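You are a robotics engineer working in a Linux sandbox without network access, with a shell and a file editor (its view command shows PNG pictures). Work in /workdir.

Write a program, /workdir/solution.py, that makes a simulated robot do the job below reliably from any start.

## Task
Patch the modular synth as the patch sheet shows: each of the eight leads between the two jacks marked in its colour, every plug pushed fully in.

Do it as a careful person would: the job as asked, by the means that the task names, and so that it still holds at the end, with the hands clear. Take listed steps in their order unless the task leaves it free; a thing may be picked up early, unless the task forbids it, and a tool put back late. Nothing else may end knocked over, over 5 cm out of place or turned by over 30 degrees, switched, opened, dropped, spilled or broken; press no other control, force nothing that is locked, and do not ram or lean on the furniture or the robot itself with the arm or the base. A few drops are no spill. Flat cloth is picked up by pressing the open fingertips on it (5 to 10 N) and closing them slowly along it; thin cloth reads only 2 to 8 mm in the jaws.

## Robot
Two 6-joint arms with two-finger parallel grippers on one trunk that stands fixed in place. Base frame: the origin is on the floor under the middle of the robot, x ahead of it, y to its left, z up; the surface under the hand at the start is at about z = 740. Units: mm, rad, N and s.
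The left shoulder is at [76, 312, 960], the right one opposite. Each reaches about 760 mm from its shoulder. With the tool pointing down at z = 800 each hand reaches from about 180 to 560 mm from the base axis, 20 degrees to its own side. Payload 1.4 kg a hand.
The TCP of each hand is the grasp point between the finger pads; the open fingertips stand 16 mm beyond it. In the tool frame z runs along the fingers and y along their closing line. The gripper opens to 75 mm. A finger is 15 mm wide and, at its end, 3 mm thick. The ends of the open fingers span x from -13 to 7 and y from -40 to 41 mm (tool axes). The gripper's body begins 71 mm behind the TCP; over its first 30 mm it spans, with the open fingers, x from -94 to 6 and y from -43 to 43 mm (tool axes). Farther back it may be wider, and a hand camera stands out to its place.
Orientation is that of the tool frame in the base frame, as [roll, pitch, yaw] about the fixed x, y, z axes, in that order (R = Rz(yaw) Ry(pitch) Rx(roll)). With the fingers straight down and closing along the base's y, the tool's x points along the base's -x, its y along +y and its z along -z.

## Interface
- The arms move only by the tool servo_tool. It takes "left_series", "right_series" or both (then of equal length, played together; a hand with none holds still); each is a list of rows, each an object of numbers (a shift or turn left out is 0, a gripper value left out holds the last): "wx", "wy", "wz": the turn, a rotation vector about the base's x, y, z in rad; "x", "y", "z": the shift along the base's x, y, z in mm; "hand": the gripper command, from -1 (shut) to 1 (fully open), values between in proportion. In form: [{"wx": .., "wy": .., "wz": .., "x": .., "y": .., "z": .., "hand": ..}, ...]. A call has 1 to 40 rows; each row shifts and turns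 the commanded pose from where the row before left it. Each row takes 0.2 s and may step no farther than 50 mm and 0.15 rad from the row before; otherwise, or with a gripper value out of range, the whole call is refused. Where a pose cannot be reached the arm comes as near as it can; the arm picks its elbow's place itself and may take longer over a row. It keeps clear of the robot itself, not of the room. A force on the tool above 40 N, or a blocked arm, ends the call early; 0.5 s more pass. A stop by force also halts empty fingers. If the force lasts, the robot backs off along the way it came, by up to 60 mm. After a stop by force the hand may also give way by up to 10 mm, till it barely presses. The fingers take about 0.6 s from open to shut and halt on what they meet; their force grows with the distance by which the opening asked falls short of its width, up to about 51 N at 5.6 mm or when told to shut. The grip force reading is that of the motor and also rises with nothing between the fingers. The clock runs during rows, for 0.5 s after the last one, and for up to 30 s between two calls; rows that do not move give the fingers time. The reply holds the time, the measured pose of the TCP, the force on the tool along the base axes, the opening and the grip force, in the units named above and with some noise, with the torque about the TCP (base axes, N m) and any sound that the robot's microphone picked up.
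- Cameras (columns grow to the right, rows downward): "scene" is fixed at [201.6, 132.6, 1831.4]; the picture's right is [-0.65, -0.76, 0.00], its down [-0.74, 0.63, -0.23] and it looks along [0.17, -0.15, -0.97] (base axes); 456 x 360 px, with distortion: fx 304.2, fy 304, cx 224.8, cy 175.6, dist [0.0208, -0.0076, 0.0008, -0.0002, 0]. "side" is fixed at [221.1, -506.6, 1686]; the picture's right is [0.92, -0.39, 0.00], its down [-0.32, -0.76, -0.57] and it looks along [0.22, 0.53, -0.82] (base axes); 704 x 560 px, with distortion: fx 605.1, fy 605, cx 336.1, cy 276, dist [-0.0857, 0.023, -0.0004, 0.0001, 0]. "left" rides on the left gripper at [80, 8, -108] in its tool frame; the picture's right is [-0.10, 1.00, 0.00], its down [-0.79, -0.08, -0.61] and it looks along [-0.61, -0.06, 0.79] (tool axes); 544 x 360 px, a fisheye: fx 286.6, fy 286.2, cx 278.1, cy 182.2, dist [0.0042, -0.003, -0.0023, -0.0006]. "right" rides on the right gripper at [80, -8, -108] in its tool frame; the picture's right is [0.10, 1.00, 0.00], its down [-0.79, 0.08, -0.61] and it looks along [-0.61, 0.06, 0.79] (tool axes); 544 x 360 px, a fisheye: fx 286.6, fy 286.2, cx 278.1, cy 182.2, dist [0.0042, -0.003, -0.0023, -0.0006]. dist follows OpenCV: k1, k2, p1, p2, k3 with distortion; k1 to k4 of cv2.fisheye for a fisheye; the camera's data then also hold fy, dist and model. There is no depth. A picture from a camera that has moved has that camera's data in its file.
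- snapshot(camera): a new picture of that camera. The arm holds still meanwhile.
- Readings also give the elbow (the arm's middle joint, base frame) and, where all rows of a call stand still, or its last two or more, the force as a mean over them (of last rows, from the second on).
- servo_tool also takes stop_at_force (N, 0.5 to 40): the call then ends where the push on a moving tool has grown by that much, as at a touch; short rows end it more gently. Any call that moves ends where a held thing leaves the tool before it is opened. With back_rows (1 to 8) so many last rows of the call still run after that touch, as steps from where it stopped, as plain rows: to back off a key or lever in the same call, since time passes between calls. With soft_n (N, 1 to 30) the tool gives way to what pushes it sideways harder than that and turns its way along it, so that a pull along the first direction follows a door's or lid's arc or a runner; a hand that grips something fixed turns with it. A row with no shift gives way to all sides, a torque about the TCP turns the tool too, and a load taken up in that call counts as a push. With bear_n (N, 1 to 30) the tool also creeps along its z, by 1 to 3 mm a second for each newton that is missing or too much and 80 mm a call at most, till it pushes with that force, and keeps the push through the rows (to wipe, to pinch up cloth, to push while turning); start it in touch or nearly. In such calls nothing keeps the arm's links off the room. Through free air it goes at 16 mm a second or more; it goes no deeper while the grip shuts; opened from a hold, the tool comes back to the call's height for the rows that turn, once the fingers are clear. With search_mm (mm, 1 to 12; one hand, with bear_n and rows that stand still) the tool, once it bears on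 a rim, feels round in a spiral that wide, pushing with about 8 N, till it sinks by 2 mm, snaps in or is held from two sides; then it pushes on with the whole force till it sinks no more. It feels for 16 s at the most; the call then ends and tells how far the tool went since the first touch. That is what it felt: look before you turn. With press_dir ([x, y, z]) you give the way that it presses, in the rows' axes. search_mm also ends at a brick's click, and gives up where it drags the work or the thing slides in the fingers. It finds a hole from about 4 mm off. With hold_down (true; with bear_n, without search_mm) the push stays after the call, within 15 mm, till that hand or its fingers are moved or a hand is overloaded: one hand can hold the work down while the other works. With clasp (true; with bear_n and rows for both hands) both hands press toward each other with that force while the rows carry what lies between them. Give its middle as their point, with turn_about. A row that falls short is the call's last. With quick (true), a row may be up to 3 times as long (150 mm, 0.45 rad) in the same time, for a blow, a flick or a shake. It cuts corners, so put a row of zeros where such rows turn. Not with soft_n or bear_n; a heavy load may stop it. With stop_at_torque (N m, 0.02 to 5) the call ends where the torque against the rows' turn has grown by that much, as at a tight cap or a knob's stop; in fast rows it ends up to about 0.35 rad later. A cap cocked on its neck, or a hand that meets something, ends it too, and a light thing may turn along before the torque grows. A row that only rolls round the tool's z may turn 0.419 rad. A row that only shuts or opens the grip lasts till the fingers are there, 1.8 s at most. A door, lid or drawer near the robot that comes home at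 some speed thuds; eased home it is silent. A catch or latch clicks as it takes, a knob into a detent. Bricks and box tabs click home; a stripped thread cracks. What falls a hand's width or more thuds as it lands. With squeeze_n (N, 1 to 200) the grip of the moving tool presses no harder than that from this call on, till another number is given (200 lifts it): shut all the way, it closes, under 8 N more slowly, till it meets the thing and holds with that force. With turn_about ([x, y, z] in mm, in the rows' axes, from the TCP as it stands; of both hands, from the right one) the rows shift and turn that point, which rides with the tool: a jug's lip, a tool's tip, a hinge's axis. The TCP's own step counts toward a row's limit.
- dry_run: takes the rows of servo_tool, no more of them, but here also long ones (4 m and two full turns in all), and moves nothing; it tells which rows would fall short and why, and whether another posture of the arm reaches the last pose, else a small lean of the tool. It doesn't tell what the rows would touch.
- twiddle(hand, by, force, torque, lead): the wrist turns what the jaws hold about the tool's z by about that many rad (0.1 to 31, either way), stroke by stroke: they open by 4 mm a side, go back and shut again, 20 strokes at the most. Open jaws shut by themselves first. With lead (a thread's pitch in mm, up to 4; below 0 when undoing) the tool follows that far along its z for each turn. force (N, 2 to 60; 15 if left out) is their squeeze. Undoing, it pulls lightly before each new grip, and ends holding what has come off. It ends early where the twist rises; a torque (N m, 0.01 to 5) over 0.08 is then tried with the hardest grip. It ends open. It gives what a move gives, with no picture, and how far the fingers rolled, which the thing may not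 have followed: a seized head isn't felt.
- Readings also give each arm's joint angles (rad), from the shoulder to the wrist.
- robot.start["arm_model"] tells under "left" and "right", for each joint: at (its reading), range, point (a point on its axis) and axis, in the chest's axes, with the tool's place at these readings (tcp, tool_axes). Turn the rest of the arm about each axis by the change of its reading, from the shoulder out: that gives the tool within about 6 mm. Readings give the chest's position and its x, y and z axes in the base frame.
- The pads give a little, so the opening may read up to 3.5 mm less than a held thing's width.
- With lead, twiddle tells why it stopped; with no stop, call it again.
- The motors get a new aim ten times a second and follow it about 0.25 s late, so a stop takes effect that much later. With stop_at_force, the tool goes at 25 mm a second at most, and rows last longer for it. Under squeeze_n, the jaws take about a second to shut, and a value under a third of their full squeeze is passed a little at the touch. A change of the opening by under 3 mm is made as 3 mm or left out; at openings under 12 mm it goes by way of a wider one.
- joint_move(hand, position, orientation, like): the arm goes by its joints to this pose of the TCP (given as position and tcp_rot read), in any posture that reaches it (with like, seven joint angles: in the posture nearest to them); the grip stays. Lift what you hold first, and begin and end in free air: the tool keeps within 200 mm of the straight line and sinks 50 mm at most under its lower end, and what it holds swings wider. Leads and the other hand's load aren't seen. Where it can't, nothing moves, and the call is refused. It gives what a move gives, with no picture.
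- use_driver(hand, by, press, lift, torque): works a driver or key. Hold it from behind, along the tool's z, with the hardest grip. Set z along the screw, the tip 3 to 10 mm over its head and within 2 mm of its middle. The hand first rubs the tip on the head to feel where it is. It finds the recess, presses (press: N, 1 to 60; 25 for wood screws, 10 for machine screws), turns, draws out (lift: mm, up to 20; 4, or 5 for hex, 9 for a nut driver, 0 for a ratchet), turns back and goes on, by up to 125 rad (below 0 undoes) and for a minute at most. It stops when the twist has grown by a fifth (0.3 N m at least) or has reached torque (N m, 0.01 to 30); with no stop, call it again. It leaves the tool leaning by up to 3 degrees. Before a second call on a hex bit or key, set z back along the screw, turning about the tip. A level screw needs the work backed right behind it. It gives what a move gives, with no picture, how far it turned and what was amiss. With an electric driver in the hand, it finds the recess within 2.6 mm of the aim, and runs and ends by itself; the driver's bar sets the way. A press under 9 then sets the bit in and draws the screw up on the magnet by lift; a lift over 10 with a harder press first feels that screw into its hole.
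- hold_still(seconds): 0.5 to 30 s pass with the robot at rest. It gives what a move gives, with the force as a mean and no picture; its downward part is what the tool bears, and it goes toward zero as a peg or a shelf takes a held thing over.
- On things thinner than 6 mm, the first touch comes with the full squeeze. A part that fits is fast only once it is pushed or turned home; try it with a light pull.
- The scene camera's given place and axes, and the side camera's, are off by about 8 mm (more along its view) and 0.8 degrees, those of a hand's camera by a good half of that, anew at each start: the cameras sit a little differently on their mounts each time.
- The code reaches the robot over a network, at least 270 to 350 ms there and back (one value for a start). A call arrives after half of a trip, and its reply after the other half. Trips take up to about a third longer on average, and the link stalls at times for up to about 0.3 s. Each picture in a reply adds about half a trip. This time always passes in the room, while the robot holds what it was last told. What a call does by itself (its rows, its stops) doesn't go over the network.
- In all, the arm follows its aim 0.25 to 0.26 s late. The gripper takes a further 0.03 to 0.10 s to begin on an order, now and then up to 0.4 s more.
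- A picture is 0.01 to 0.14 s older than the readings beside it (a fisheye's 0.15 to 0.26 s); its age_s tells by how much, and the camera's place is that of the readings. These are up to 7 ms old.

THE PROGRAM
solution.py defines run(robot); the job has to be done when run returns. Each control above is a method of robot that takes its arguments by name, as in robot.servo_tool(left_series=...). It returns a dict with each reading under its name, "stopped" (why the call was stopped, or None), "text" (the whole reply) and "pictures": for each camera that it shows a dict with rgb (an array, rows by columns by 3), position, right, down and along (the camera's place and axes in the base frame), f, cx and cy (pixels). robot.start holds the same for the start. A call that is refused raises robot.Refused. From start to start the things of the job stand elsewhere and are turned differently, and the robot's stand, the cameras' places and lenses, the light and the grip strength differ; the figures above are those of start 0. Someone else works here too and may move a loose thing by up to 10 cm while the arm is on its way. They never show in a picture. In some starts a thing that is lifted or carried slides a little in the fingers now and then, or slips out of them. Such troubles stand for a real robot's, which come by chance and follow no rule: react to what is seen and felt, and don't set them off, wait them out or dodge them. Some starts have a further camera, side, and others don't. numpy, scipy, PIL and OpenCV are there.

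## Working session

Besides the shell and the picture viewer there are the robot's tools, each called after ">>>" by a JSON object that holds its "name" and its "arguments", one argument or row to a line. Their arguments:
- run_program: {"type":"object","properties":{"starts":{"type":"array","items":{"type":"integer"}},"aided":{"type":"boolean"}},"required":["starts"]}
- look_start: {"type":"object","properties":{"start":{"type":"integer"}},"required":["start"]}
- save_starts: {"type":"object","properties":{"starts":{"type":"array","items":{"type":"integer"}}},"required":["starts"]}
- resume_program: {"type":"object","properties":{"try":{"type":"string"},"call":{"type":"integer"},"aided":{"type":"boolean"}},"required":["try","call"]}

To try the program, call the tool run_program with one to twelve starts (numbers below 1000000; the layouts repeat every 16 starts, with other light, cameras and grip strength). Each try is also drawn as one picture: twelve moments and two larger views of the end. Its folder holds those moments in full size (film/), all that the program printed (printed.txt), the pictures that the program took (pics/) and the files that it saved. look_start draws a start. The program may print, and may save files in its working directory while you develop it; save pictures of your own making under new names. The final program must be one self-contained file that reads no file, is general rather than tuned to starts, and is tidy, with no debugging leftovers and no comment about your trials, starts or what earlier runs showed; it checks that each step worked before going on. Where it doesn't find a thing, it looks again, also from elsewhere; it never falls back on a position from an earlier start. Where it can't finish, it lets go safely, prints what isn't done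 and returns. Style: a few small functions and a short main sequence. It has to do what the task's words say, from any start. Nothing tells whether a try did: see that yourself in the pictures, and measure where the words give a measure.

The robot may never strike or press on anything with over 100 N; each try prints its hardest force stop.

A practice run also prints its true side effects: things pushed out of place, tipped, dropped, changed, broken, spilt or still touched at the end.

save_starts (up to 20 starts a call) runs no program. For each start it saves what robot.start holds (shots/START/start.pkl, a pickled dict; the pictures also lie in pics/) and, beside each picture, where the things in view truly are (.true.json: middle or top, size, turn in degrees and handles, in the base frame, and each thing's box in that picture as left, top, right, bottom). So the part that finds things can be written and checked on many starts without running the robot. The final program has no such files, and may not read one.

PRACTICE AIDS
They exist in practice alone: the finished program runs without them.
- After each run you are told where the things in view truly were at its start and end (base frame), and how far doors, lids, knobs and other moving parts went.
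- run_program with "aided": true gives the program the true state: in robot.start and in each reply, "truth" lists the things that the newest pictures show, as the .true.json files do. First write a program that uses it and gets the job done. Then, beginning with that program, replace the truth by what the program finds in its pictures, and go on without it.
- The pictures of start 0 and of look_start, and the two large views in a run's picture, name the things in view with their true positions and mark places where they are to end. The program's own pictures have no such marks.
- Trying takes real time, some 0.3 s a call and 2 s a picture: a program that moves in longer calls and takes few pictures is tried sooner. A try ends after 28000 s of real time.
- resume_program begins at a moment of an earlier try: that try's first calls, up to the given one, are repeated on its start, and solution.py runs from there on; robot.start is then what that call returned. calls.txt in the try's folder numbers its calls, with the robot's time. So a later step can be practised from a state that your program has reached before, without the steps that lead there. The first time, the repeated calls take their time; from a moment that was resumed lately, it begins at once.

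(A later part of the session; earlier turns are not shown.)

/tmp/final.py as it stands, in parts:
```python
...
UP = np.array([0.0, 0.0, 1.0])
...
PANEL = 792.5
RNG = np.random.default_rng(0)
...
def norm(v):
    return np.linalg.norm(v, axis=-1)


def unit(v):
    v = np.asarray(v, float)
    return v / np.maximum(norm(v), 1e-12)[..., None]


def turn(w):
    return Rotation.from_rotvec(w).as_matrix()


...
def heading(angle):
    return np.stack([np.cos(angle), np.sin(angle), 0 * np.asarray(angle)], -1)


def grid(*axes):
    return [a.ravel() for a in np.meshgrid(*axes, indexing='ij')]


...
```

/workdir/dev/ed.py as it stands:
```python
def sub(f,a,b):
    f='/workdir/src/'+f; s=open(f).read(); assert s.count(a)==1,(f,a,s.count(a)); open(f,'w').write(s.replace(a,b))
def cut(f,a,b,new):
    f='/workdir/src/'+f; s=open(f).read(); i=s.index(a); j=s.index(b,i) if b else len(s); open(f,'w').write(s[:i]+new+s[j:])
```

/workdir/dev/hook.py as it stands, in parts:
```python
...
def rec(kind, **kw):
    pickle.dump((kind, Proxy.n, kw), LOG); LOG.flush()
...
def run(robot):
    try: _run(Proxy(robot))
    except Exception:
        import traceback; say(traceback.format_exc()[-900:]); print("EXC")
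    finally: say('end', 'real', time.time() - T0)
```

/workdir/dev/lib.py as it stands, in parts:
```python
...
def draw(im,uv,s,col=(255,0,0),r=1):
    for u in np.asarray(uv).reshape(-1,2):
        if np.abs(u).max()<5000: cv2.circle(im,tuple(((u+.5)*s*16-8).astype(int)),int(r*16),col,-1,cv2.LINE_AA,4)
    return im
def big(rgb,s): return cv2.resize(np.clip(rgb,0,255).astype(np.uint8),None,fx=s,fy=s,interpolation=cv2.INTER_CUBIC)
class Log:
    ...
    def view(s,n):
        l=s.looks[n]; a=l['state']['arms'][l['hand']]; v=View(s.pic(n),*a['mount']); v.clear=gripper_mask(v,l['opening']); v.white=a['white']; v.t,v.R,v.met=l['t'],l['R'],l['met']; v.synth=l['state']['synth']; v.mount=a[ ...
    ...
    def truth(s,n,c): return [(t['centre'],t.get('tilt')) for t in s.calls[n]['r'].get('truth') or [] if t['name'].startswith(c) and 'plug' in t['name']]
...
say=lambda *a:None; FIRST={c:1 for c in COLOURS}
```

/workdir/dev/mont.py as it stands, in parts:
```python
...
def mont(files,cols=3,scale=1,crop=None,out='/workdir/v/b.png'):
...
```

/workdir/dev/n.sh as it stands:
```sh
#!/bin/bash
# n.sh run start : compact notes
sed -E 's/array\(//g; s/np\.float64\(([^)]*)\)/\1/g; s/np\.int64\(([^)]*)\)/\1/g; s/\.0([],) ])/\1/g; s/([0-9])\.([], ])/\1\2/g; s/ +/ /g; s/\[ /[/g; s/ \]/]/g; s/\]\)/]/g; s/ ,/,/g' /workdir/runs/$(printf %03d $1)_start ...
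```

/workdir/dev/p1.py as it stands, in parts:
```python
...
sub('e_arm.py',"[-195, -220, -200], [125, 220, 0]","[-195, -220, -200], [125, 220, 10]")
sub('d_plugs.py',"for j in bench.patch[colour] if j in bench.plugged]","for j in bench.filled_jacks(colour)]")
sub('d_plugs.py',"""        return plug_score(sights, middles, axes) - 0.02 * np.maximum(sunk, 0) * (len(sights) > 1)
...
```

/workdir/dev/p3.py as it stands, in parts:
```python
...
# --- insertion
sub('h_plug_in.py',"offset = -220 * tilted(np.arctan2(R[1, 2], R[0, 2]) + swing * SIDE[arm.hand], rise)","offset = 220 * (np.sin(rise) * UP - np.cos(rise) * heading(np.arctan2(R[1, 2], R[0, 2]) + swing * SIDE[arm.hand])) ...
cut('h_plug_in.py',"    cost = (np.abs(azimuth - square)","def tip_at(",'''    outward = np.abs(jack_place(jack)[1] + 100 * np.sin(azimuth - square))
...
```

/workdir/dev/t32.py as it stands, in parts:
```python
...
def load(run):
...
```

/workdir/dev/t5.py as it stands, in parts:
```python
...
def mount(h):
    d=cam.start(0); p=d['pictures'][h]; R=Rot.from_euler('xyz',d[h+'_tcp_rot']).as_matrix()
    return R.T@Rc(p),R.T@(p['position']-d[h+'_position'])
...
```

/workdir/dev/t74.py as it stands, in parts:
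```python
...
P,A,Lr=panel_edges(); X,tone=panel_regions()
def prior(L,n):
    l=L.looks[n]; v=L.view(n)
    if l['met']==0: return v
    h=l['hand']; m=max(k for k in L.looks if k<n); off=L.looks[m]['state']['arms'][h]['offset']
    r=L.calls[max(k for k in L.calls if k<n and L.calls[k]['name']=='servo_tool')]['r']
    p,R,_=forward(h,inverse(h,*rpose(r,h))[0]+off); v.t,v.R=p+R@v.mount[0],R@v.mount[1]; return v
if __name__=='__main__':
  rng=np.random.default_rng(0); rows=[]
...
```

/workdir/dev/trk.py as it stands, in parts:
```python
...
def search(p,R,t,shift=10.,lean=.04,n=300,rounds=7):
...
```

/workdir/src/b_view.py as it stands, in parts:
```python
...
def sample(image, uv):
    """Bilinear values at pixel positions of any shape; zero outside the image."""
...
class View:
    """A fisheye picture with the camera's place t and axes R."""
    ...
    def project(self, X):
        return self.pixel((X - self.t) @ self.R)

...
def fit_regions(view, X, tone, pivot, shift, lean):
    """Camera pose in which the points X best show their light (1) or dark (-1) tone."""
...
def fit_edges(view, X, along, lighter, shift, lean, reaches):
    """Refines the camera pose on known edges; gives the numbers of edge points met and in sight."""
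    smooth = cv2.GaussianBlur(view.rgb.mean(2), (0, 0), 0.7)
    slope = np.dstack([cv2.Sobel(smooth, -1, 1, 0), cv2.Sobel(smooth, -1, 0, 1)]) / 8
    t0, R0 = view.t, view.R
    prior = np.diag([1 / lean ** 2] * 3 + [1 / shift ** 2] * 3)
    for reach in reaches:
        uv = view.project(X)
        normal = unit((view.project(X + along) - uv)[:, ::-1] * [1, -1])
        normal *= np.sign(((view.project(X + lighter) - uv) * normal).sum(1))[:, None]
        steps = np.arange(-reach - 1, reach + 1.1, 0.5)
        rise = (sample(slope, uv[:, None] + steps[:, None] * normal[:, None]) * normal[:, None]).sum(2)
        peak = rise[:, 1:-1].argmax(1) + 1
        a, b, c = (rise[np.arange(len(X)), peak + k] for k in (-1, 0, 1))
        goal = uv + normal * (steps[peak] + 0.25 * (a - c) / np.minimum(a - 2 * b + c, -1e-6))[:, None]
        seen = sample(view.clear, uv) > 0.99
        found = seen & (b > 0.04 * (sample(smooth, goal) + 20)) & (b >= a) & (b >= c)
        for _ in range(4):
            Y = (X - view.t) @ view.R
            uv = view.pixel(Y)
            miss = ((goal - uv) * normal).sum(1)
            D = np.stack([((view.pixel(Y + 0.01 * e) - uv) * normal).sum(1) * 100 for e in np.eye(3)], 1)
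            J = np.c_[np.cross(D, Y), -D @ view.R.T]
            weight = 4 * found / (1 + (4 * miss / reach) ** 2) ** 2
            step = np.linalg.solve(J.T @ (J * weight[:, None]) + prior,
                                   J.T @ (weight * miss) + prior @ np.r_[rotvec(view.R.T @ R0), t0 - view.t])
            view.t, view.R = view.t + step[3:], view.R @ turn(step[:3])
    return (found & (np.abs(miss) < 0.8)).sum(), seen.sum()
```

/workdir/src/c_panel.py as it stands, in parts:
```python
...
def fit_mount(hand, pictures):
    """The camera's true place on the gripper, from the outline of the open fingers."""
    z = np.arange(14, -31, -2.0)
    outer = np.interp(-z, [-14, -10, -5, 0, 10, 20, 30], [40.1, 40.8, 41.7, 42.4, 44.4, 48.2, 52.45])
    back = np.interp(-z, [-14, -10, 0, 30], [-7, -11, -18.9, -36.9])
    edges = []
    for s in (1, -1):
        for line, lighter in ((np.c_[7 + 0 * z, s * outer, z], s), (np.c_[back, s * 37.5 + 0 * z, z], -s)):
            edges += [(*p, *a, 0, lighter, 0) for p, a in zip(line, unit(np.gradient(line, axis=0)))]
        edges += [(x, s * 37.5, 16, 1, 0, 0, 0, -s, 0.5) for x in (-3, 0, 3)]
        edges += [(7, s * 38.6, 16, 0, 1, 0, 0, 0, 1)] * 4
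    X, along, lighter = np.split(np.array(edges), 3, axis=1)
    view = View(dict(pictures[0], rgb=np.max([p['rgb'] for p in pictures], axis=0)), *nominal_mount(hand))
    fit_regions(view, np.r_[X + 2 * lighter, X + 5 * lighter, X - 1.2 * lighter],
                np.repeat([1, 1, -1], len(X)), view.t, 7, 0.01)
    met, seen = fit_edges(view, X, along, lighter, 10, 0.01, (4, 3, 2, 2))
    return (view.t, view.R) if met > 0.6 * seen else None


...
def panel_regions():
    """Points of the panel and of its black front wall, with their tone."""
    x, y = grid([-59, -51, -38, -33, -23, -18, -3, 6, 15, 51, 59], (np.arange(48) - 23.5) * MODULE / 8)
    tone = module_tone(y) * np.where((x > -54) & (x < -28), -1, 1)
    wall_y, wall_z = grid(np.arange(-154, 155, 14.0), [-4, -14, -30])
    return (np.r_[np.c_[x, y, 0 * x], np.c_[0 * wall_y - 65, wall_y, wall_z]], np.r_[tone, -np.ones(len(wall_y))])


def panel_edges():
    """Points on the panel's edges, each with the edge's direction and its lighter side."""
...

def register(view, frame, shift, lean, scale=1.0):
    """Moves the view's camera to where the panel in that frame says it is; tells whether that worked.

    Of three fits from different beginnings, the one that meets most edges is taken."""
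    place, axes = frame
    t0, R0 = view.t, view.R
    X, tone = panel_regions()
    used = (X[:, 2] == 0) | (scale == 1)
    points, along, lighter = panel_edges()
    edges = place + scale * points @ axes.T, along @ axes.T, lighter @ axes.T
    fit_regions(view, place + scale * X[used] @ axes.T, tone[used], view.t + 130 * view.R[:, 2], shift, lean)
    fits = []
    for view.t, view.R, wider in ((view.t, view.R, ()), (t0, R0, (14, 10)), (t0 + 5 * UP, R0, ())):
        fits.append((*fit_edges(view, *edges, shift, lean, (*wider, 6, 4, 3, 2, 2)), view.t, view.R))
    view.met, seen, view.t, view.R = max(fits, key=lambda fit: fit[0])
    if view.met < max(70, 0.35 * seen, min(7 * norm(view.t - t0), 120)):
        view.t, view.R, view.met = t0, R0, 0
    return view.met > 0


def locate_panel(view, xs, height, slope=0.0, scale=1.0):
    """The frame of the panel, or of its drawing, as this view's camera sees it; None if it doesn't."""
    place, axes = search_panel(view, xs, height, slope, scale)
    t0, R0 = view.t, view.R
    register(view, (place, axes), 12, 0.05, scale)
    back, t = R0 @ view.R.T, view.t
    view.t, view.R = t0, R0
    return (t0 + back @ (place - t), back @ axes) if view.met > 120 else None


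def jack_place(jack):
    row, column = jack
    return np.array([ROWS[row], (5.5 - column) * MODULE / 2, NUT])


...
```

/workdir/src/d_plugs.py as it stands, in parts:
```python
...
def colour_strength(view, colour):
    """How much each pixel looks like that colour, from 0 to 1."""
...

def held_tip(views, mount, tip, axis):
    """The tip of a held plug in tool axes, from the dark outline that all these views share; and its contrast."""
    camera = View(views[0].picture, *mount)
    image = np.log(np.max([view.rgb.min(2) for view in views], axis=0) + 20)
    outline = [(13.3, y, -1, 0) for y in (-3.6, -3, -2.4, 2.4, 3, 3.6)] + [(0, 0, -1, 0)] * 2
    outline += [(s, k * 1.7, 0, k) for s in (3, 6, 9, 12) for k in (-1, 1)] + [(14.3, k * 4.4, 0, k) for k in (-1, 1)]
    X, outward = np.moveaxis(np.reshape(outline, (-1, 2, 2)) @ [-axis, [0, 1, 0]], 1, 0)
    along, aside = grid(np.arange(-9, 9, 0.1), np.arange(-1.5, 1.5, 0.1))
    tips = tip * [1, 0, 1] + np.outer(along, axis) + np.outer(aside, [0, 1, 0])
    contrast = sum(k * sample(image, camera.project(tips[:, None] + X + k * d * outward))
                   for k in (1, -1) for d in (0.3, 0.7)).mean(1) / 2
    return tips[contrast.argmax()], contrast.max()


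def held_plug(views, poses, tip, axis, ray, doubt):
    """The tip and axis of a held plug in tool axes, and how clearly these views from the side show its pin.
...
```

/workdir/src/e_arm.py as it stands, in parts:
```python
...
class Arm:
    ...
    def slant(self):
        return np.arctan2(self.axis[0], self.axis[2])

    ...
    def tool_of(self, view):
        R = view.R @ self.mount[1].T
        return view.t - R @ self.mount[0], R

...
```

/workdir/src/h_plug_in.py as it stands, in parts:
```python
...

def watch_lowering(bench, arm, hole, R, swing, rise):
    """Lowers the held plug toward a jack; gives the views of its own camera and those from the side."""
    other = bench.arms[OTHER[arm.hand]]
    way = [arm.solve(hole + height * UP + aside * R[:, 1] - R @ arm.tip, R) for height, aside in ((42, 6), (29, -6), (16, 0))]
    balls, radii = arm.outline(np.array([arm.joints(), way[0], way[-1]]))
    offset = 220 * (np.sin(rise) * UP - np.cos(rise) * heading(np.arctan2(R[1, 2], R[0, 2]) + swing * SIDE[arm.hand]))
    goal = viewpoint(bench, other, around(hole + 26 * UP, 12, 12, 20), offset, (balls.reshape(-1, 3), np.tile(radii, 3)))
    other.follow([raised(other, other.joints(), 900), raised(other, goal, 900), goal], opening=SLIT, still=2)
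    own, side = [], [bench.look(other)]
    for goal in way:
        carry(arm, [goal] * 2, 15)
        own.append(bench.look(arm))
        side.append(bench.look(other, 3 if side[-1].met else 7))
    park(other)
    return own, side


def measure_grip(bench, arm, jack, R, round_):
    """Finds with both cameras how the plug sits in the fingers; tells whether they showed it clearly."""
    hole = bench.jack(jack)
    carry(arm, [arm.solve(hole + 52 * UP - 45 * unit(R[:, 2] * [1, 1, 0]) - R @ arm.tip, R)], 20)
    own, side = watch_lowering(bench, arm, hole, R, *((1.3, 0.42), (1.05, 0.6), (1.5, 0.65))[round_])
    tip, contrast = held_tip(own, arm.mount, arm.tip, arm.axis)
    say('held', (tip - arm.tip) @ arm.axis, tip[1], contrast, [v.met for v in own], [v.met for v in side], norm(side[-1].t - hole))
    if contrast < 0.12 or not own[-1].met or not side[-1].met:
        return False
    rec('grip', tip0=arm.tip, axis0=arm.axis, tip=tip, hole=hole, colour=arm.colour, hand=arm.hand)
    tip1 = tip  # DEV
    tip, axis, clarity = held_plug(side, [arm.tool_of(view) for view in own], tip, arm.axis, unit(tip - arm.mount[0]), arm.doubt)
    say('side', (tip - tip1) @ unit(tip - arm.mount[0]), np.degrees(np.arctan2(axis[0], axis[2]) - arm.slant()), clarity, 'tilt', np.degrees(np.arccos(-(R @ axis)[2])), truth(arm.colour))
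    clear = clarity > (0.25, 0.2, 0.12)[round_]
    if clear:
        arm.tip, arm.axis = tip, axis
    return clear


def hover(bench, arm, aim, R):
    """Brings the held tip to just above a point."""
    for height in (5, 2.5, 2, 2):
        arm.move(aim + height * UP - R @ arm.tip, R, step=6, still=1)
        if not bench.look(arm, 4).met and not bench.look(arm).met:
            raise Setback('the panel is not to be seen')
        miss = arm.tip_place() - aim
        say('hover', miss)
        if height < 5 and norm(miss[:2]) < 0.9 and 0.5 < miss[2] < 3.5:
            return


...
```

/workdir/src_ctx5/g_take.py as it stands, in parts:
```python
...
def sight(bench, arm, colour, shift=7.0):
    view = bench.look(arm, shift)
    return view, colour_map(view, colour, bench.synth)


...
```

View /workdir/v/b.png

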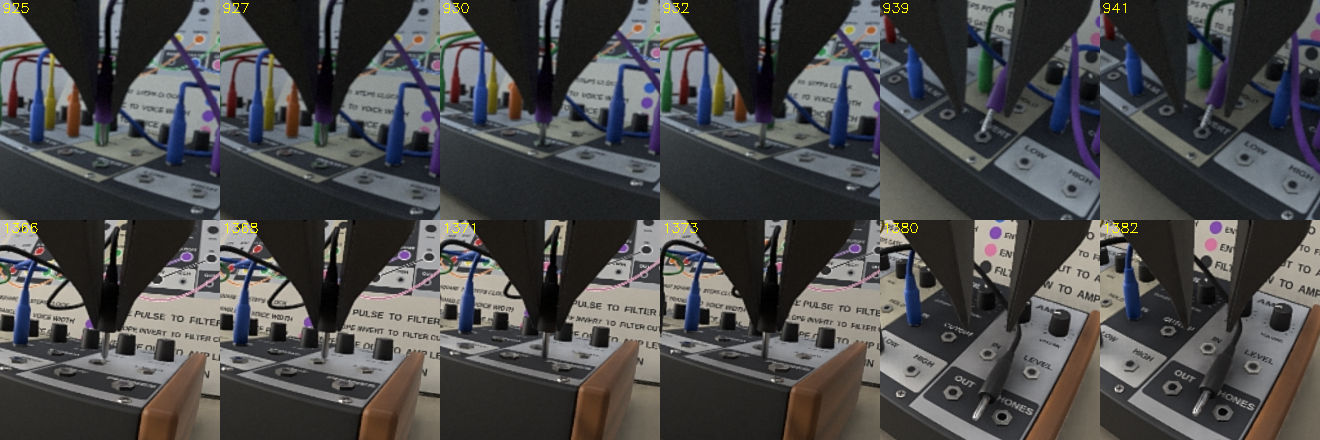

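```bash
cd /workdir/dev; cat > t76.py <<'E'
from t74 import *
import re,subprocess
ims=[]
for r,ns,jack in (('26:16',(921,923,925,927,930,932),(0,7)),('26:18',(1362,1364,1366,1368,1371,1373),(1,10))):
    L=Log(r); txt=subprocess.run(['./n.sh',*r.split(':')],capture_output=True,text=True).stdout.splitlines()
    for n in ns:
        l=[x for x in txt if x.startswith(f'[{n} ')][0]; miss=np.array(re.search(r'\] \w+ (?:\w+ )?\[(.*?)\]',l)[1].split(),float)
        v0=L.view(n); hole=v0.synth[0]+v0.synth[1]@jack_place(jack); tipc=(hole+miss-v0.t)@v0.R
        v=prior(L,n); register(v,v.synth,4,.02); tip=v.t+v.R@tipc
        print(r,n,v0.met,miss,'->',v.met,(tip-hole).round(1),'h',round(v.t[2]-PANEL))
        if n>=ns[-3]:
            c=v.project(hole).round().astype(int); s=5; im=big(v.rgb[c[1]-22:c[1]+44,c[0]-30:c[0]+30],s); o=c-[30,22]
            draw(im,v.project(hole+4*heading(np.arange(12)*np.pi/6))-o,s,(255,0,0),1.5); draw(im,v.project(tip)-o,s,(0,255,0),2); draw(im,v0.project(hole)-o,s,(0,0,255),2); ims.append(im[::-1,::-1].copy())
mont(ims,3,1)
E
python t76.py
```

```text
26:16 921 190 [-0.84 -1.74  1.23] -> 190 [-0.8 -1.7  1.2] h 51
26:16 923 190 [-1.04 -0.27  1.88] -> 191 [-1.  -0.3  1.9] h 51
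26:16 925 188 [0.84 1.04 3.85] -> 188 [0.8 1.  3.8] h 52
26:16 927 189 [1.15 0.87 4.32] -> 189 [1.2 0.9 4.3] h 53
26:16 930 185 [-5.23 -2.21 -6.17] -> 185 [-5.2 -2.2 -6.2] h 46
26:16 932 188 [-2.86 -0.7  -6.03] -> 189 [-2.9 -0.7 -6. ] h 45
26:18 1362 91 [4.5  5.   4.13] -> 163 [ 0.5 -0.8  4.6] h 30
26:18 1364 89 [5.   1.89 0.39] -> 92 [ 1.  -4.5  0.8] h 25
26:18 1366 85 [1.31 0.79 1.54] -> 85 [1.4 0.9 1.5] h 25
26:18 1368 96 [8.95 3.29 0.21] -> 97 [8.8 3.3 0.2] h 21
26:18 1371 95 [-0.53 -2.54 -5.84] -> 94 [-0.2 -2.6 -5.8] h 21
26:18 1373 104 [-0.08 -1.2  -5.98] -> 98 [ 0.1 -0.5 -6. ] h 21
```

View /workdir/v/b.png

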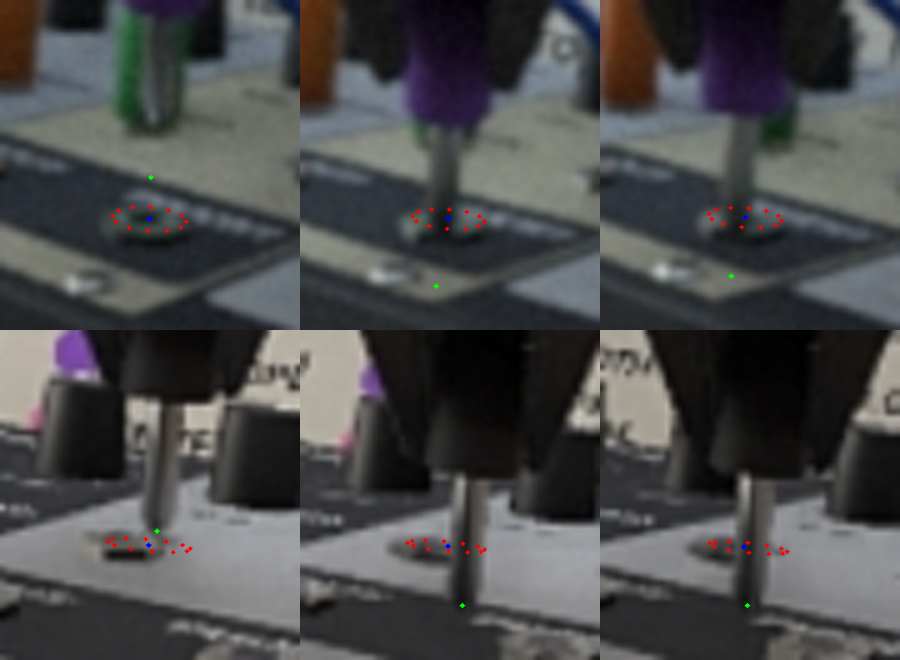

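```bash
cd /workdir/dev; cat > t77.py <<'E'
from t74 import *
rows=pickle.load(open('/tmp/rows.pk','rb')); Ls={}; out=[]; rng=np.random.default_rng(1)
for r in rows:
    if r[5][:,0].max()>.66*r[3]: continue
    L=Ls.get(r[0]) or Ls.setdefault(r[0],Log(r[0])); v=prior(L,r[1]); t0,R0=v.t.copy(),v.R.copy(); place,axes=v.synth; E=(place+P@axes.T,A@axes.T,Lr@axes.T)
    register(v,v.synth,4,.02); m0=v.met; res=[]; tipc=v.mount[1].T@(np.array([17,0,28])-v.mount[0]); tip0=v.t+v.R@tipc
    for k in range(24):
        v.t,v.R=t0+rng.normal(0,3,3),R0@turn(rng.normal(0,.02,3)); m=fit_edges(v,*E,4,.02,(10,6,4,3,2,2))[0]; res.append((m,*(v.t+v.R@tipc-tip0)))
    res=np.array(res); out.append((r[0],r[1],m0,r[3],r[4],res))
pickle.dump(out,open('/tmp/o77.pk','wb')); print(len(out))
for o in out:
    b=o[5][:,0].max()
    if b>1.15*max(o[2],65): print(o[0],o[1],'now',o[2],'of',o[3],'h',round(o[4]),'best',int(b),'hits',(o[5][:,0]>.9*b).sum(),o[5][o[5][:,0].argmax(),1:].round(1))
print(np.histogram([max(o[2],o[5][:,0].max())/o[3] for o in out],np.arange(.2,.85,.05))[0])
E
time python t77.py
```

```text
139
26:18 1069 now 127 of 242 h 34 best 178 hits 8 [ 3.2  0.8 -0.8]
26:18 1070 now 109 of 242 h 34 best 179 hits 2 [ 6.7  1.8 -1.8]
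26:18 1186 now 151 of 242 h 35 best 178 hits 6 [ 1.3  0.2 -0.3]
26:18 1187 now 149 of 242 h 35 best 180 hits 6 [ 1.7  0.2 -0.4]
26:18 1364 now 92 of 242 h 26 best 166 hits 3 [-4.  -1.2  0.6]
26:18 1366 now 85 of 242 h 27 best 178 hits 3 [-9.8 -8.4  1.5]
26:18 1368 now 97 of 242 h 27 best 171 hits 3 [-18.8 -11.5   2.8]
26:18 1371 now 96 of 242 h 19 best 124 hits 2 [-7.  -8.9  0.3]
26:18 1373 now 102 of 242 h 19 best 151 hits 1 [-18.5 -11.1   2.9]
26:22 508 now 116 of 242 h 23 best 137 hits 1 [1.7 2.2 3.6]
26:22 510 now 106 of 242 h 16 best 143 hits 2 [ 3.6 -5.   2.5]
26:22 517 now 103 of 242 h 13 best 137 hits 2 [8.2 2.1 2.1]
26:22 519 now 85 of 242 h 9 best 108 hits 2 [ 4.4 -9.2  1.3]
26:22 521 now 0 of 242 h 7 best 110 hits 1 [-3.  -4.3  6.3]
26:22 523 now 0 of 238 h 7 best 107 hits 1 [-0.  -1.2  9.1]
26:22 1463 now 111 of 219 h 31 best 137 hits 3 [-6.5 -9.8  1.5]
25:1 1501 now 0 of 236 h 4 best 86 hits 1 [ 0.4 -3.4  9.3]
25:1 1668 now 0 of 242 h 9 best 145 hits 2 [3.7 1.1 7.9]
25:1 1694 now 0 of 233 h 6 best 133 hits 3 [3.3 1.3 8.5]
25:7 774 now 83 of 143 h 29 best 105 hits 3 [ 2.4 -5.3 -1.8]
25:7 789 now 81 of 153 h 29 best 111 hits 3 [ 1.6 -3.3 -1.1]
25:7 791 now 84 of 153 h 27 best 108 hits 4 [ 2.4 -4.1 -1.4]
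25:10 1138 now 0 of 146 h 8 best 78 hits 3 [ 0.   2.1 -4.9]
25:10 1139 now 0 of 145 h 8 best 82 hits 6 [-1.8  2.2 -4.8]
[ 1  0  1  2  4  9 24 26 34 13 23  1]
real	1m16.279s
user	1m7.238s
sys	0m3.417s
```

```bash
cd /workdir/dev; python - <<'E'
from ed import *
sub('b_view.py','''gives the numbers of edge points met and in sight.''','''tells which edge points are met, and which are in sight.''')
sub('b_view.py','''    return (found & (np.abs(miss) < 0.8)).sum(), seen.sum()''','''    return found & (np.abs(miss) < 0.8), seen''')
sub('c_panel.py','''if met > 0.6 * seen else''','''if met.sum() > 0.6 * seen.sum() else''')
E
cat > t78.py <<'E'
from t74 import *
O=pickle.load(open('/tmp/o77.pk','rb')); Ls={}; rng=np.random.default_rng(1); B=A[:,0]>.5; T=[];F=[]
for o in O[::2]:
    L=Ls.get(o[0]) or Ls.setdefault(o[0],Log(o[0])); v=prior(L,o[1]); t0,R0=v.t.copy(),v.R.copy(); place,axes=v.synth; E=(place+P@axes.T,A@axes.T,Lr@axes.T); res=[]
    tipc=v.mount[1].T@(np.array([17,0,28])-v.mount[0])
    for k in range(20):
        v.t,v.R=t0+rng.normal(0,3,3)*(k>0),R0@turn(rng.normal(0,.02,3)*(k>0)); m,s=fit_edges(v,*E,4,.02,(10,6,4,3,2,2)); res.append((m.sum(),s.sum(),m[B].sum(),s[B].sum(),*(v.t+v.R@tipc)))
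    res=np.array(res); b=res[res[:,0].argmax()]
    if b[0]<.5*b[1]: continue
    e=norm(res[:,4:]-b[4:]); T+=[(*b[:4],o[4])]; F+=[(*x[:4],b[2]) for x in res[(e>2.5)&(res[:,0]>np.maximum(70,.35*res[:,1]))]]
T,F=np.array(T),np.array(F); h=lambda x:np.histogram(x,np.arange(0,1.01,.1))[0]
print('true total',h(T[:,0]/T[:,1]),'border',h(T[:,2]/T[:,3])); print('false total',h(F[:,0]/F[:,1]),'border',h(F[:,2]/F[:,3]))
print(np.percentile(T[:,2],[0,5,25,50]),np.percentile(F[:,2],[50,75,95,100]), B.sum(),len(B))
E
time python t78.py
```

```text
true total [ 0  0  0  0  0 28 18 12  0  0] border [ 0  0  0  4 21 21 12  0  0  0]
false total [ 0  0  0 34 48 80  1  0  0  0] border [ 0 19 49 31 24 16 24  0  0  0]
[32.  36.7 43.  53. ] [34.  43.  52.9 64. ] 114 242
real	0m29.859s
user	0m24.863s
sys	0m1.627s
```

```bash
cd /workdir/dev; python - <<'E'
from ed import *
cut('c_panel.py','def register','def locate_panel','''def register(view, frame, shift, lean, scale=1.0):
    """Moves the view's camera to where the panel in that frame says it is; tells whether that worked.

    The edges are fitted from one beginning after another, till most of them are met."""
    place, axes = frame
    t0, R0 = view.t, view.R
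    X, tone = panel_regions()
    used = (X[:, 2] == 0) | (scale == 1)
    points, along, lighter = panel_edges()
    edges = place + scale * points @ axes.T, along @ axes.T, lighter @ axes.T
    fit_regions(view, place + scale * X[used] @ axes.T, tone[used], view.t + 130 * view.R[:, 2], shift, lean)
    starts = [(view.t, view.R, ()), (t0, R0, (14, 10)), (t0 + 5 * UP, R0, ())]
    starts += [(t0 + RNG.normal(0, 3, 3), R0 @ turn(RNG.normal(0, 0.02, 3)), (10,)) for _ in range(20)]
    best = -np.inf, 0, 0, t0, R0
    for i, (view.t, view.R, wider) in enumerate(starts):
        met, seen = map(np.sum, fit_edges(view, *edges, shift, lean, (*wider, 6, 4, 3, 2, 2)))
        best = max(best, (met - norm(view.t - t0), met, seen, view.t, view.R), key=lambda fit: fit[0])
        if i > 0 and (best[1] > 0.68 * best[2] or best[2] < 70):
            break
    _, view.met, seen, view.t, view.R = best
    if view.met < max(70, 0.4 * seen, min(7 * norm(view.t - t0), 120)):
        view.t, view.R, view.met = t0, R0, 0
    return view.met > 0


''')
E
cat > t79.py <<'E'
from lib import *
import time
def case(L,n,kw):
    ns=[k for k in sorted(L.looks) if k<=n and L.looks[k]['caller']=='watch_lowering'][-7:]
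    own=[L.view(k) for k in ns if L.looks[k]['hand']==kw['hand']]; side=[L.view(k) for k in ns if L.looks[k]['hand']!=kw['hand']]; mount=own[0].mount
    poses=[(v.t-v.R@mount[1].T@mount[0],v.R@mount[1].T) for v in own]
    return own,side,mount,poses
def profile(views,mount,tip,axis):
    camera = View(views[0].picture, *mount)
    image = np.log(np.max([view.rgb.min(2) for view in views], axis=0) + 20)
    outline = [(13.3, y, -1, 0) for y in (-3.6, -3, -2.4, 2.4, 3, 3.6)] + [(0, 0, -1, 0)] * 2
    outline += [(s, k * 1.7, 0, k) for s in (3, 6, 9, 12) for k in (-1, 1)] + [(14.3, k * 4.4, 0, k) for k in (-1, 1)]
    X, outward = np.moveaxis(np.reshape(outline, (-1, 2, 2)) @ [-axis, [0, 1, 0]], 1, 0)
    along, aside = grid(np.arange(-9, 9, 0.1), np.arange(-1.5, 1.5, 0.1))
    tips = tip * [1, 0, 1] + np.outer(along, axis) + np.outer(aside, [0, 1, 0])
    c = sum(k * sample(image, camera.project(tips[:, None] + X + k * d * outward)) for k in (1, -1) for d in (0.3, 0.7)).mean(1) / 2
    return along,tips,c,image,camera
if __name__=='__main__':
  ims=[]; marg=[]
  for r in sys.argv[1].split(','):
    L=Log(r)
    for k,n,kw in L.recs:
        if k!='grip': continue
        own,side,mount,poses=case(L,n,kw); along,tips,c,image,cam=profile(own,mount,kw['tip0'],kw['axis0'])
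        i=c.argmax(); j=np.argmax(c-9*(np.abs(along-along[i])<2)); marg.append(c[i]-c[j])
        if c[i]-c[j]<.1 or abs(along[i])>4.5:
            s=[held_plug(side,poses,tips[m],kw['axis0'],unit(tips[m]-mount[0]),.11)[2] for m in (i,j)]
            print(r,n,kw['colour'],f'h {along[i]:.1f} {c[i]:.2f} side {s[0]:.2f} | h {along[j]:.1f} {c[j]:.2f} side {s[1]:.2f}')
            p=cam.project(kw['tip0']).round().astype(int); o=p-[20,42]; im=big(np.max([v.rgb for v in own],0)[o[1]:o[1]+84,o[0]:o[0]+40],3)
            draw(im,cam.project(tips[i])-o,3,(0,255,0),2); draw(im,cam.project(tips[j])-o,3,(255,0,0),2); ims.append(cv2.putText(im[::-1,::-1].copy(),str(n),(2,12),0,.45,(255,255,0)))
  print(len(marg),np.percentile(marg,[5,25,50])); mont(ims,11,1)
E
time python t79.py 26:16,26:18,26:19,26:22,25:1,25:5,25:7,25:10
```

```text
26:16 919 purple h 7.0 0.27 side 0.29 | h 1.9 0.26 side 0.51
26:16 1530 purple h 4.8 0.35 side 0.62 | h -2.6 0.22 side 0.24
26:19 1647 black h 4.8 0.28 side 0.30 | h -2.3 0.18 side 0.18
26:19 1856 pink h -1.1 0.32 side 0.53 | h 2.7 0.31 side 0.41
26:22 163 red h 0.6 0.34 side 0.53 | h -5.3 0.24 side 0.33
26:22 445 orange h 2.0 0.33 side 0.74 | h -3.2 0.26 side 0.50
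26:22 673 green h 5.7 0.52 side 0.56 | h 3.4 0.24 side 0.49
26:22 1253 pink h 0.5 0.22 side 0.46 | h -2.9 0.12 side 0.38
25:1 658 yellow h -8.9 0.18 side 0.07 | h 8.4 0.12 side 0.02
25:1 672 yellow h -8.7 0.36 side 0.06 | h -5.7 0.31 side 0.05
25:1 686 yellow h -3.5 0.30 side 0.05 | h -6.1 0.30 side 0.06
25:1 1157 blue h 2.2 0.25 side 0.71 | h -2.1 0.17 side 0.52
25:1 1643 purple h -2.3 0.18 side 0.17 | h -0.1 0.14 side 0.18
25:1 1657 purple h -2.3 0.16 side 0.31 | h 0.4 0.15 side 0.29
25:7 1226 pink h 0.5 0.17 side 0.51 | h -3.1 0.10 side 0.44
25:7 1339 pink h 5.0 0.38 side 0.51 | h -2.4 0.18 side 0.20
25:10 1117 purple h -6.9 0.47 side 0.48 | h -3.7 0.18 side 0.40
174 [0.08 0.25 0.32]
real	0m24.641s
user	0m22.926s
sys	0m0.703s
```

View /workdir/v/b.png

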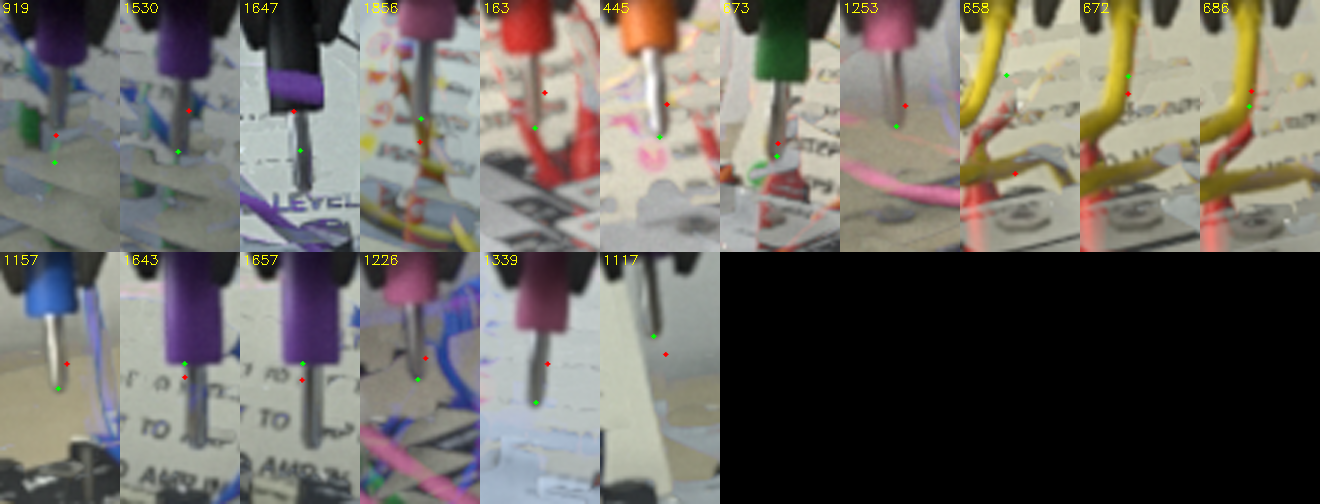

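```bash
cd /workdir/dev; python - <<'E'
from ed import *
sub('d_plugs.py','''def held_tip(views, mount, tip, axis):
    """The tip of a held plug in tool axes, from the dark outline that all these views share; and its contrast."""''','''def held_tips(views, mount, tip, axis):
    """The likely tips of a held plug in tool axes, with their contrast, from the outline that these views share."""''')
sub('d_plugs.py','np.arange(-9, 9, 0.1), np.arange(-1.5','np.arange(-9, 16, 0.1), np.arange(-1.5')
sub('d_plugs.py','''    return tips[contrast.argmax()], contrast.max()
''','''    least = max(0.12, contrast.max() - 0.13)
    while contrast.max() > least:
        best = contrast.argmax()
        yield tips[best], contrast[best]
        contrast[np.abs(along - along[best]) < 2.5] = 0
''')
cut('h_plug_in.py','    tip, contrast = held_tip(','def hover','''    say('held', [v.met for v in own], [v.met for v in side], norm(side[-1].t - hole))
    rec('grip', tip0=arm.tip, axis0=arm.axis, hole=hole, colour=arm.colour, hand=arm.hand)
    if not own[-1].met or not side[-1].met:
        return False
    poses = [arm.tool_of(view) for view in own]
    fits = [(contrast, *held_plug(side, poses, tip, arm.axis, unit(tip - arm.mount[0]), arm.doubt))
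            for tip, contrast in held_tips(own, arm.mount, arm.tip, arm.axis)]
    contrast, tip, axis, clarity = max(fits, key=lambda fit: fit[0] + fit[3], default=(0, None, None, 0))
    if clarity: say('side', (tip - arm.tip) @ arm.axis, contrast, len(fits), (tip - arm.tip) @ np.cross(arm.axis, [0, 1, 0]), np.degrees(np.arctan2(axis[0], axis[2]) - arm.slant()), clarity, truth(arm.colour))  # DEV
    if clarity < (0.25, 0.2, 0.12)[round_]:
        return False
    arm.tip, arm.axis = tip, axis
    return True


''')
E
cat > t80.py <<'E'
from lib import *
import re,subprocess
rows=[]; ims=[]
for r in sys.argv[1].split(','):
    L=Log(r); txt=subprocess.run(['./n.sh',*r.split(':')],capture_output=True,text=True).stdout.splitlines(); up=False
    for l in txt:
        m=re.match(r'\[(\d+) \d+s\] (\w+) ?(.*)',l)
        if not m: continue
        n,k,t=int(m[1]),m[2],m[3]
        if k=='take': m=re.match(r'(\w+) (\w)\w+ \((\d), (\d+)\)',t); c=m[1]; jack=(int(m[3]),int(m[4])); up=False
        if k=='upright': up=True
        if k=='push' and up and n in L.looks and L.looks[n]['met']:
            d=-float(re.match(r'\w+ \[\S+ \S+ (\S+)\]',t)[1]); z=re.search(r'\[\(\[\S+ \S+ (\d+)\]',t)
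            if not z and d<9.5: continue
            if z and int(z[1])>806: continue
            v=L.view(n); hole=v.synth[0]+v.synth[1]@jack_place(jack); st=colour_strength(v,c)
            s=[float(sample(st,v.project(hole+h*UP+4.5*unit((v.t-hole)*[1,1,0])))) for h in (0.5,1,1.5,2,3)]
            rows.append((int(z[1]) if z else 0,r,n,c,d,s))
for z in (803,804,805,806,0):
    S=np.array([x[5] for x in rows if x[0]==z])
    if len(S): print(z,len(S),'min',S.min(0),'med',np.median(S,0),'max',S.max(0))
for x in rows:
    if x[0] in(0,804,805) and x[5][1]>.3: print(*x[:5],np.round(x[5],1))
E
python t80.py 26:16,26:18,26:19,26:22,25:1,25:5,25:7,25:10; python - <<'E'
from lib import *
ims=[]
for r in ('26:16','26:22'):
    L=Log(r); ns=[n for n in L.looks][-4:]
    for n in ns:
        v=L.view(n); hole=v.synth[0]+v.synth[1]@jack_place((1,6)); c=v.project(hole).round().astype(int); o=c-[40,30]; 
        im=big(np.pad(v.rgb,((100,100),(100,100),(0,0)))[o[1]+100:o[1]+180,o[0]+100:o[0]+180],4); draw(im,v.project(hole+2*UP+4.5*unit((v.t-hole)*[1,1,0]))-o,4,(255,255,255),2); ims.append(im[::-1,::-1].copy()); print(v.met,sample(v.clear,v.project(hole)),end='; ')
mont(ims,4,1)
E
```

```text
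803 83 min [0.79 0.96 1.   1.   1.  ] med [0.94 1.   1.   1.   1.  ] max [1. 1. 1. 1. 1.]
804 14 min [0. 0. 0. 0. 0.] med [0.27 0.39 0.55 0.75 1.  ] max [0.94 1.   1.   1.   1.  ]
805 35 min [0.   0.   0.   0.02 0.47] med [0.05 0.16 0.38 0.63 0.99] max [0.32 0.57 0.98 1.   1.  ]
806 25 min [0.   0.   0.   0.   0.08] med [0.   0.   0.01 0.12 0.71] max [1. 1. 1. 1. 1.]
0 63 min [0. 0. 0. 0. 0.] med [0.   0.01 0.04 0.14 0.26] max [1. 1. 1. 1. 1.]
804 26:16 184 red 9.0 [0.6 0.8 0.9 1.  1. ]
805 26:16 412 orange 12.64 [0.2 0.4 0.7 0.9 1. ]
0 26:16 1185 black 10.84 [0.7 0.7 0.7 0.7 0.9]
0 26:16 1187 black 11.4 [0.7 0.7 0.7 0.8 1. ]
0 26:16 1189 black 11.86 [0.6 0.6 0.6 0.7 0.9]
0 26:16 1260 black 10.14 [0.1 0.3 0.4 0.3 0.1]
0 26:16 1262 black 10.38 [0.5 0.5 0.5 0.4 0.1]
0 26:16 1264 black 11.07 [0.6 0.6 0.5 0.4 0.1]
0 26:16 1266 black 12.07 [0.4 0.3 0.2 0.1 0. ]
0 26:16 1479 pink 12.26 [0.4 0.6 0.8 0.9 1. ]
804 26:18 162 red 11.28 [0.2 0.4 0.6 0.8 1. ]
805 26:18 680 blue 13.71 [0.2 0.6 1.  1.  1. ]
0 26:18 1314 black 9.52 [0.6 0.6 0.8 0.9 1. ]
0 26:18 1771 pink 10.5 [0.3 0.6 0.8 1.  1. ]
0 26:18 1842 pink 14.41 [0.6 0.8 0.8 0.9 1. ]
0 26:18 1844 pink 14.48 [0.4 0.7 0.8 1.  1. ]
804 26:19 98 red 10.97 [0.3 0.4 0.5 0.7 1. ]
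804 26:19 357 red 7.55 [0.7 0.9 1.  1.  1. ]
804 26:19 359 red 7.74 [0.9 1.  1.  1.  1. ]
804 26:19 361 red 7.77 [0.7 0.9 1.  1.  1. ]
0 26:19 1724 black 10.84 [0.7 0.6 0.7 0.8 1. ]
0 26:19 1902 pink 14.65 [0.5 0.6 0.7 0.9 1. ]
0 26:22 1096 black 10.27 [0.9 1.  1.  1.  1. ]
0 26:22 1098 black 10.82 [1. 1. 1. 1. 1.]
0 26:22 1210 black 9.78 [0.4 0.4 0.5 0.7 1. ]
0 26:22 1212 black 10.87 [0.5 0.5 0.7 0.8 1. ]
0 26:22 1214 black 12.77 [0.9 0.9 0.9 0.9 1. ]
805 25:1 1095 green 5.5 [0.2 0.5 0.8 0.9 1. ]
805 25:1 1097 green 5.72 [0.2 0.6 0.9 1.  1. ]
804 25:1 1099 green 5.96 [0.4 0.7 1.  1.  1. ]
805 25:7 204 red 11.24 [0.3 0.5 0.6 0.9 1. ]
805 25:7 434 orange 16.94 [0.2 0.3 0.6 0.8 1. ]
804 25:7 436 orange 17.17 [0.5 0.7 1.  1.  1. ]
0 25:7 1110 black 10.44 [0.9 1.  1.  1.  1. ]
0 25:7 1187 black 11.28 [1.  0.9 0.9 0.8 1. ]
0 25:10 1293 black 11.11 [1.  1.  0.9 0.9 1. ]
0 25:10 1519 pink 13.86 [0.8 1.  1.  1.  1. ]
0 25:10 1655 pink 12.07 [0.2 0.4 0.5 0.8 1. ]
106 1.0; 188 1.0; 147 1.0; 132 1.0; 158 0.0; 96 1.0; 144 1.0; 138 1.0; 
```

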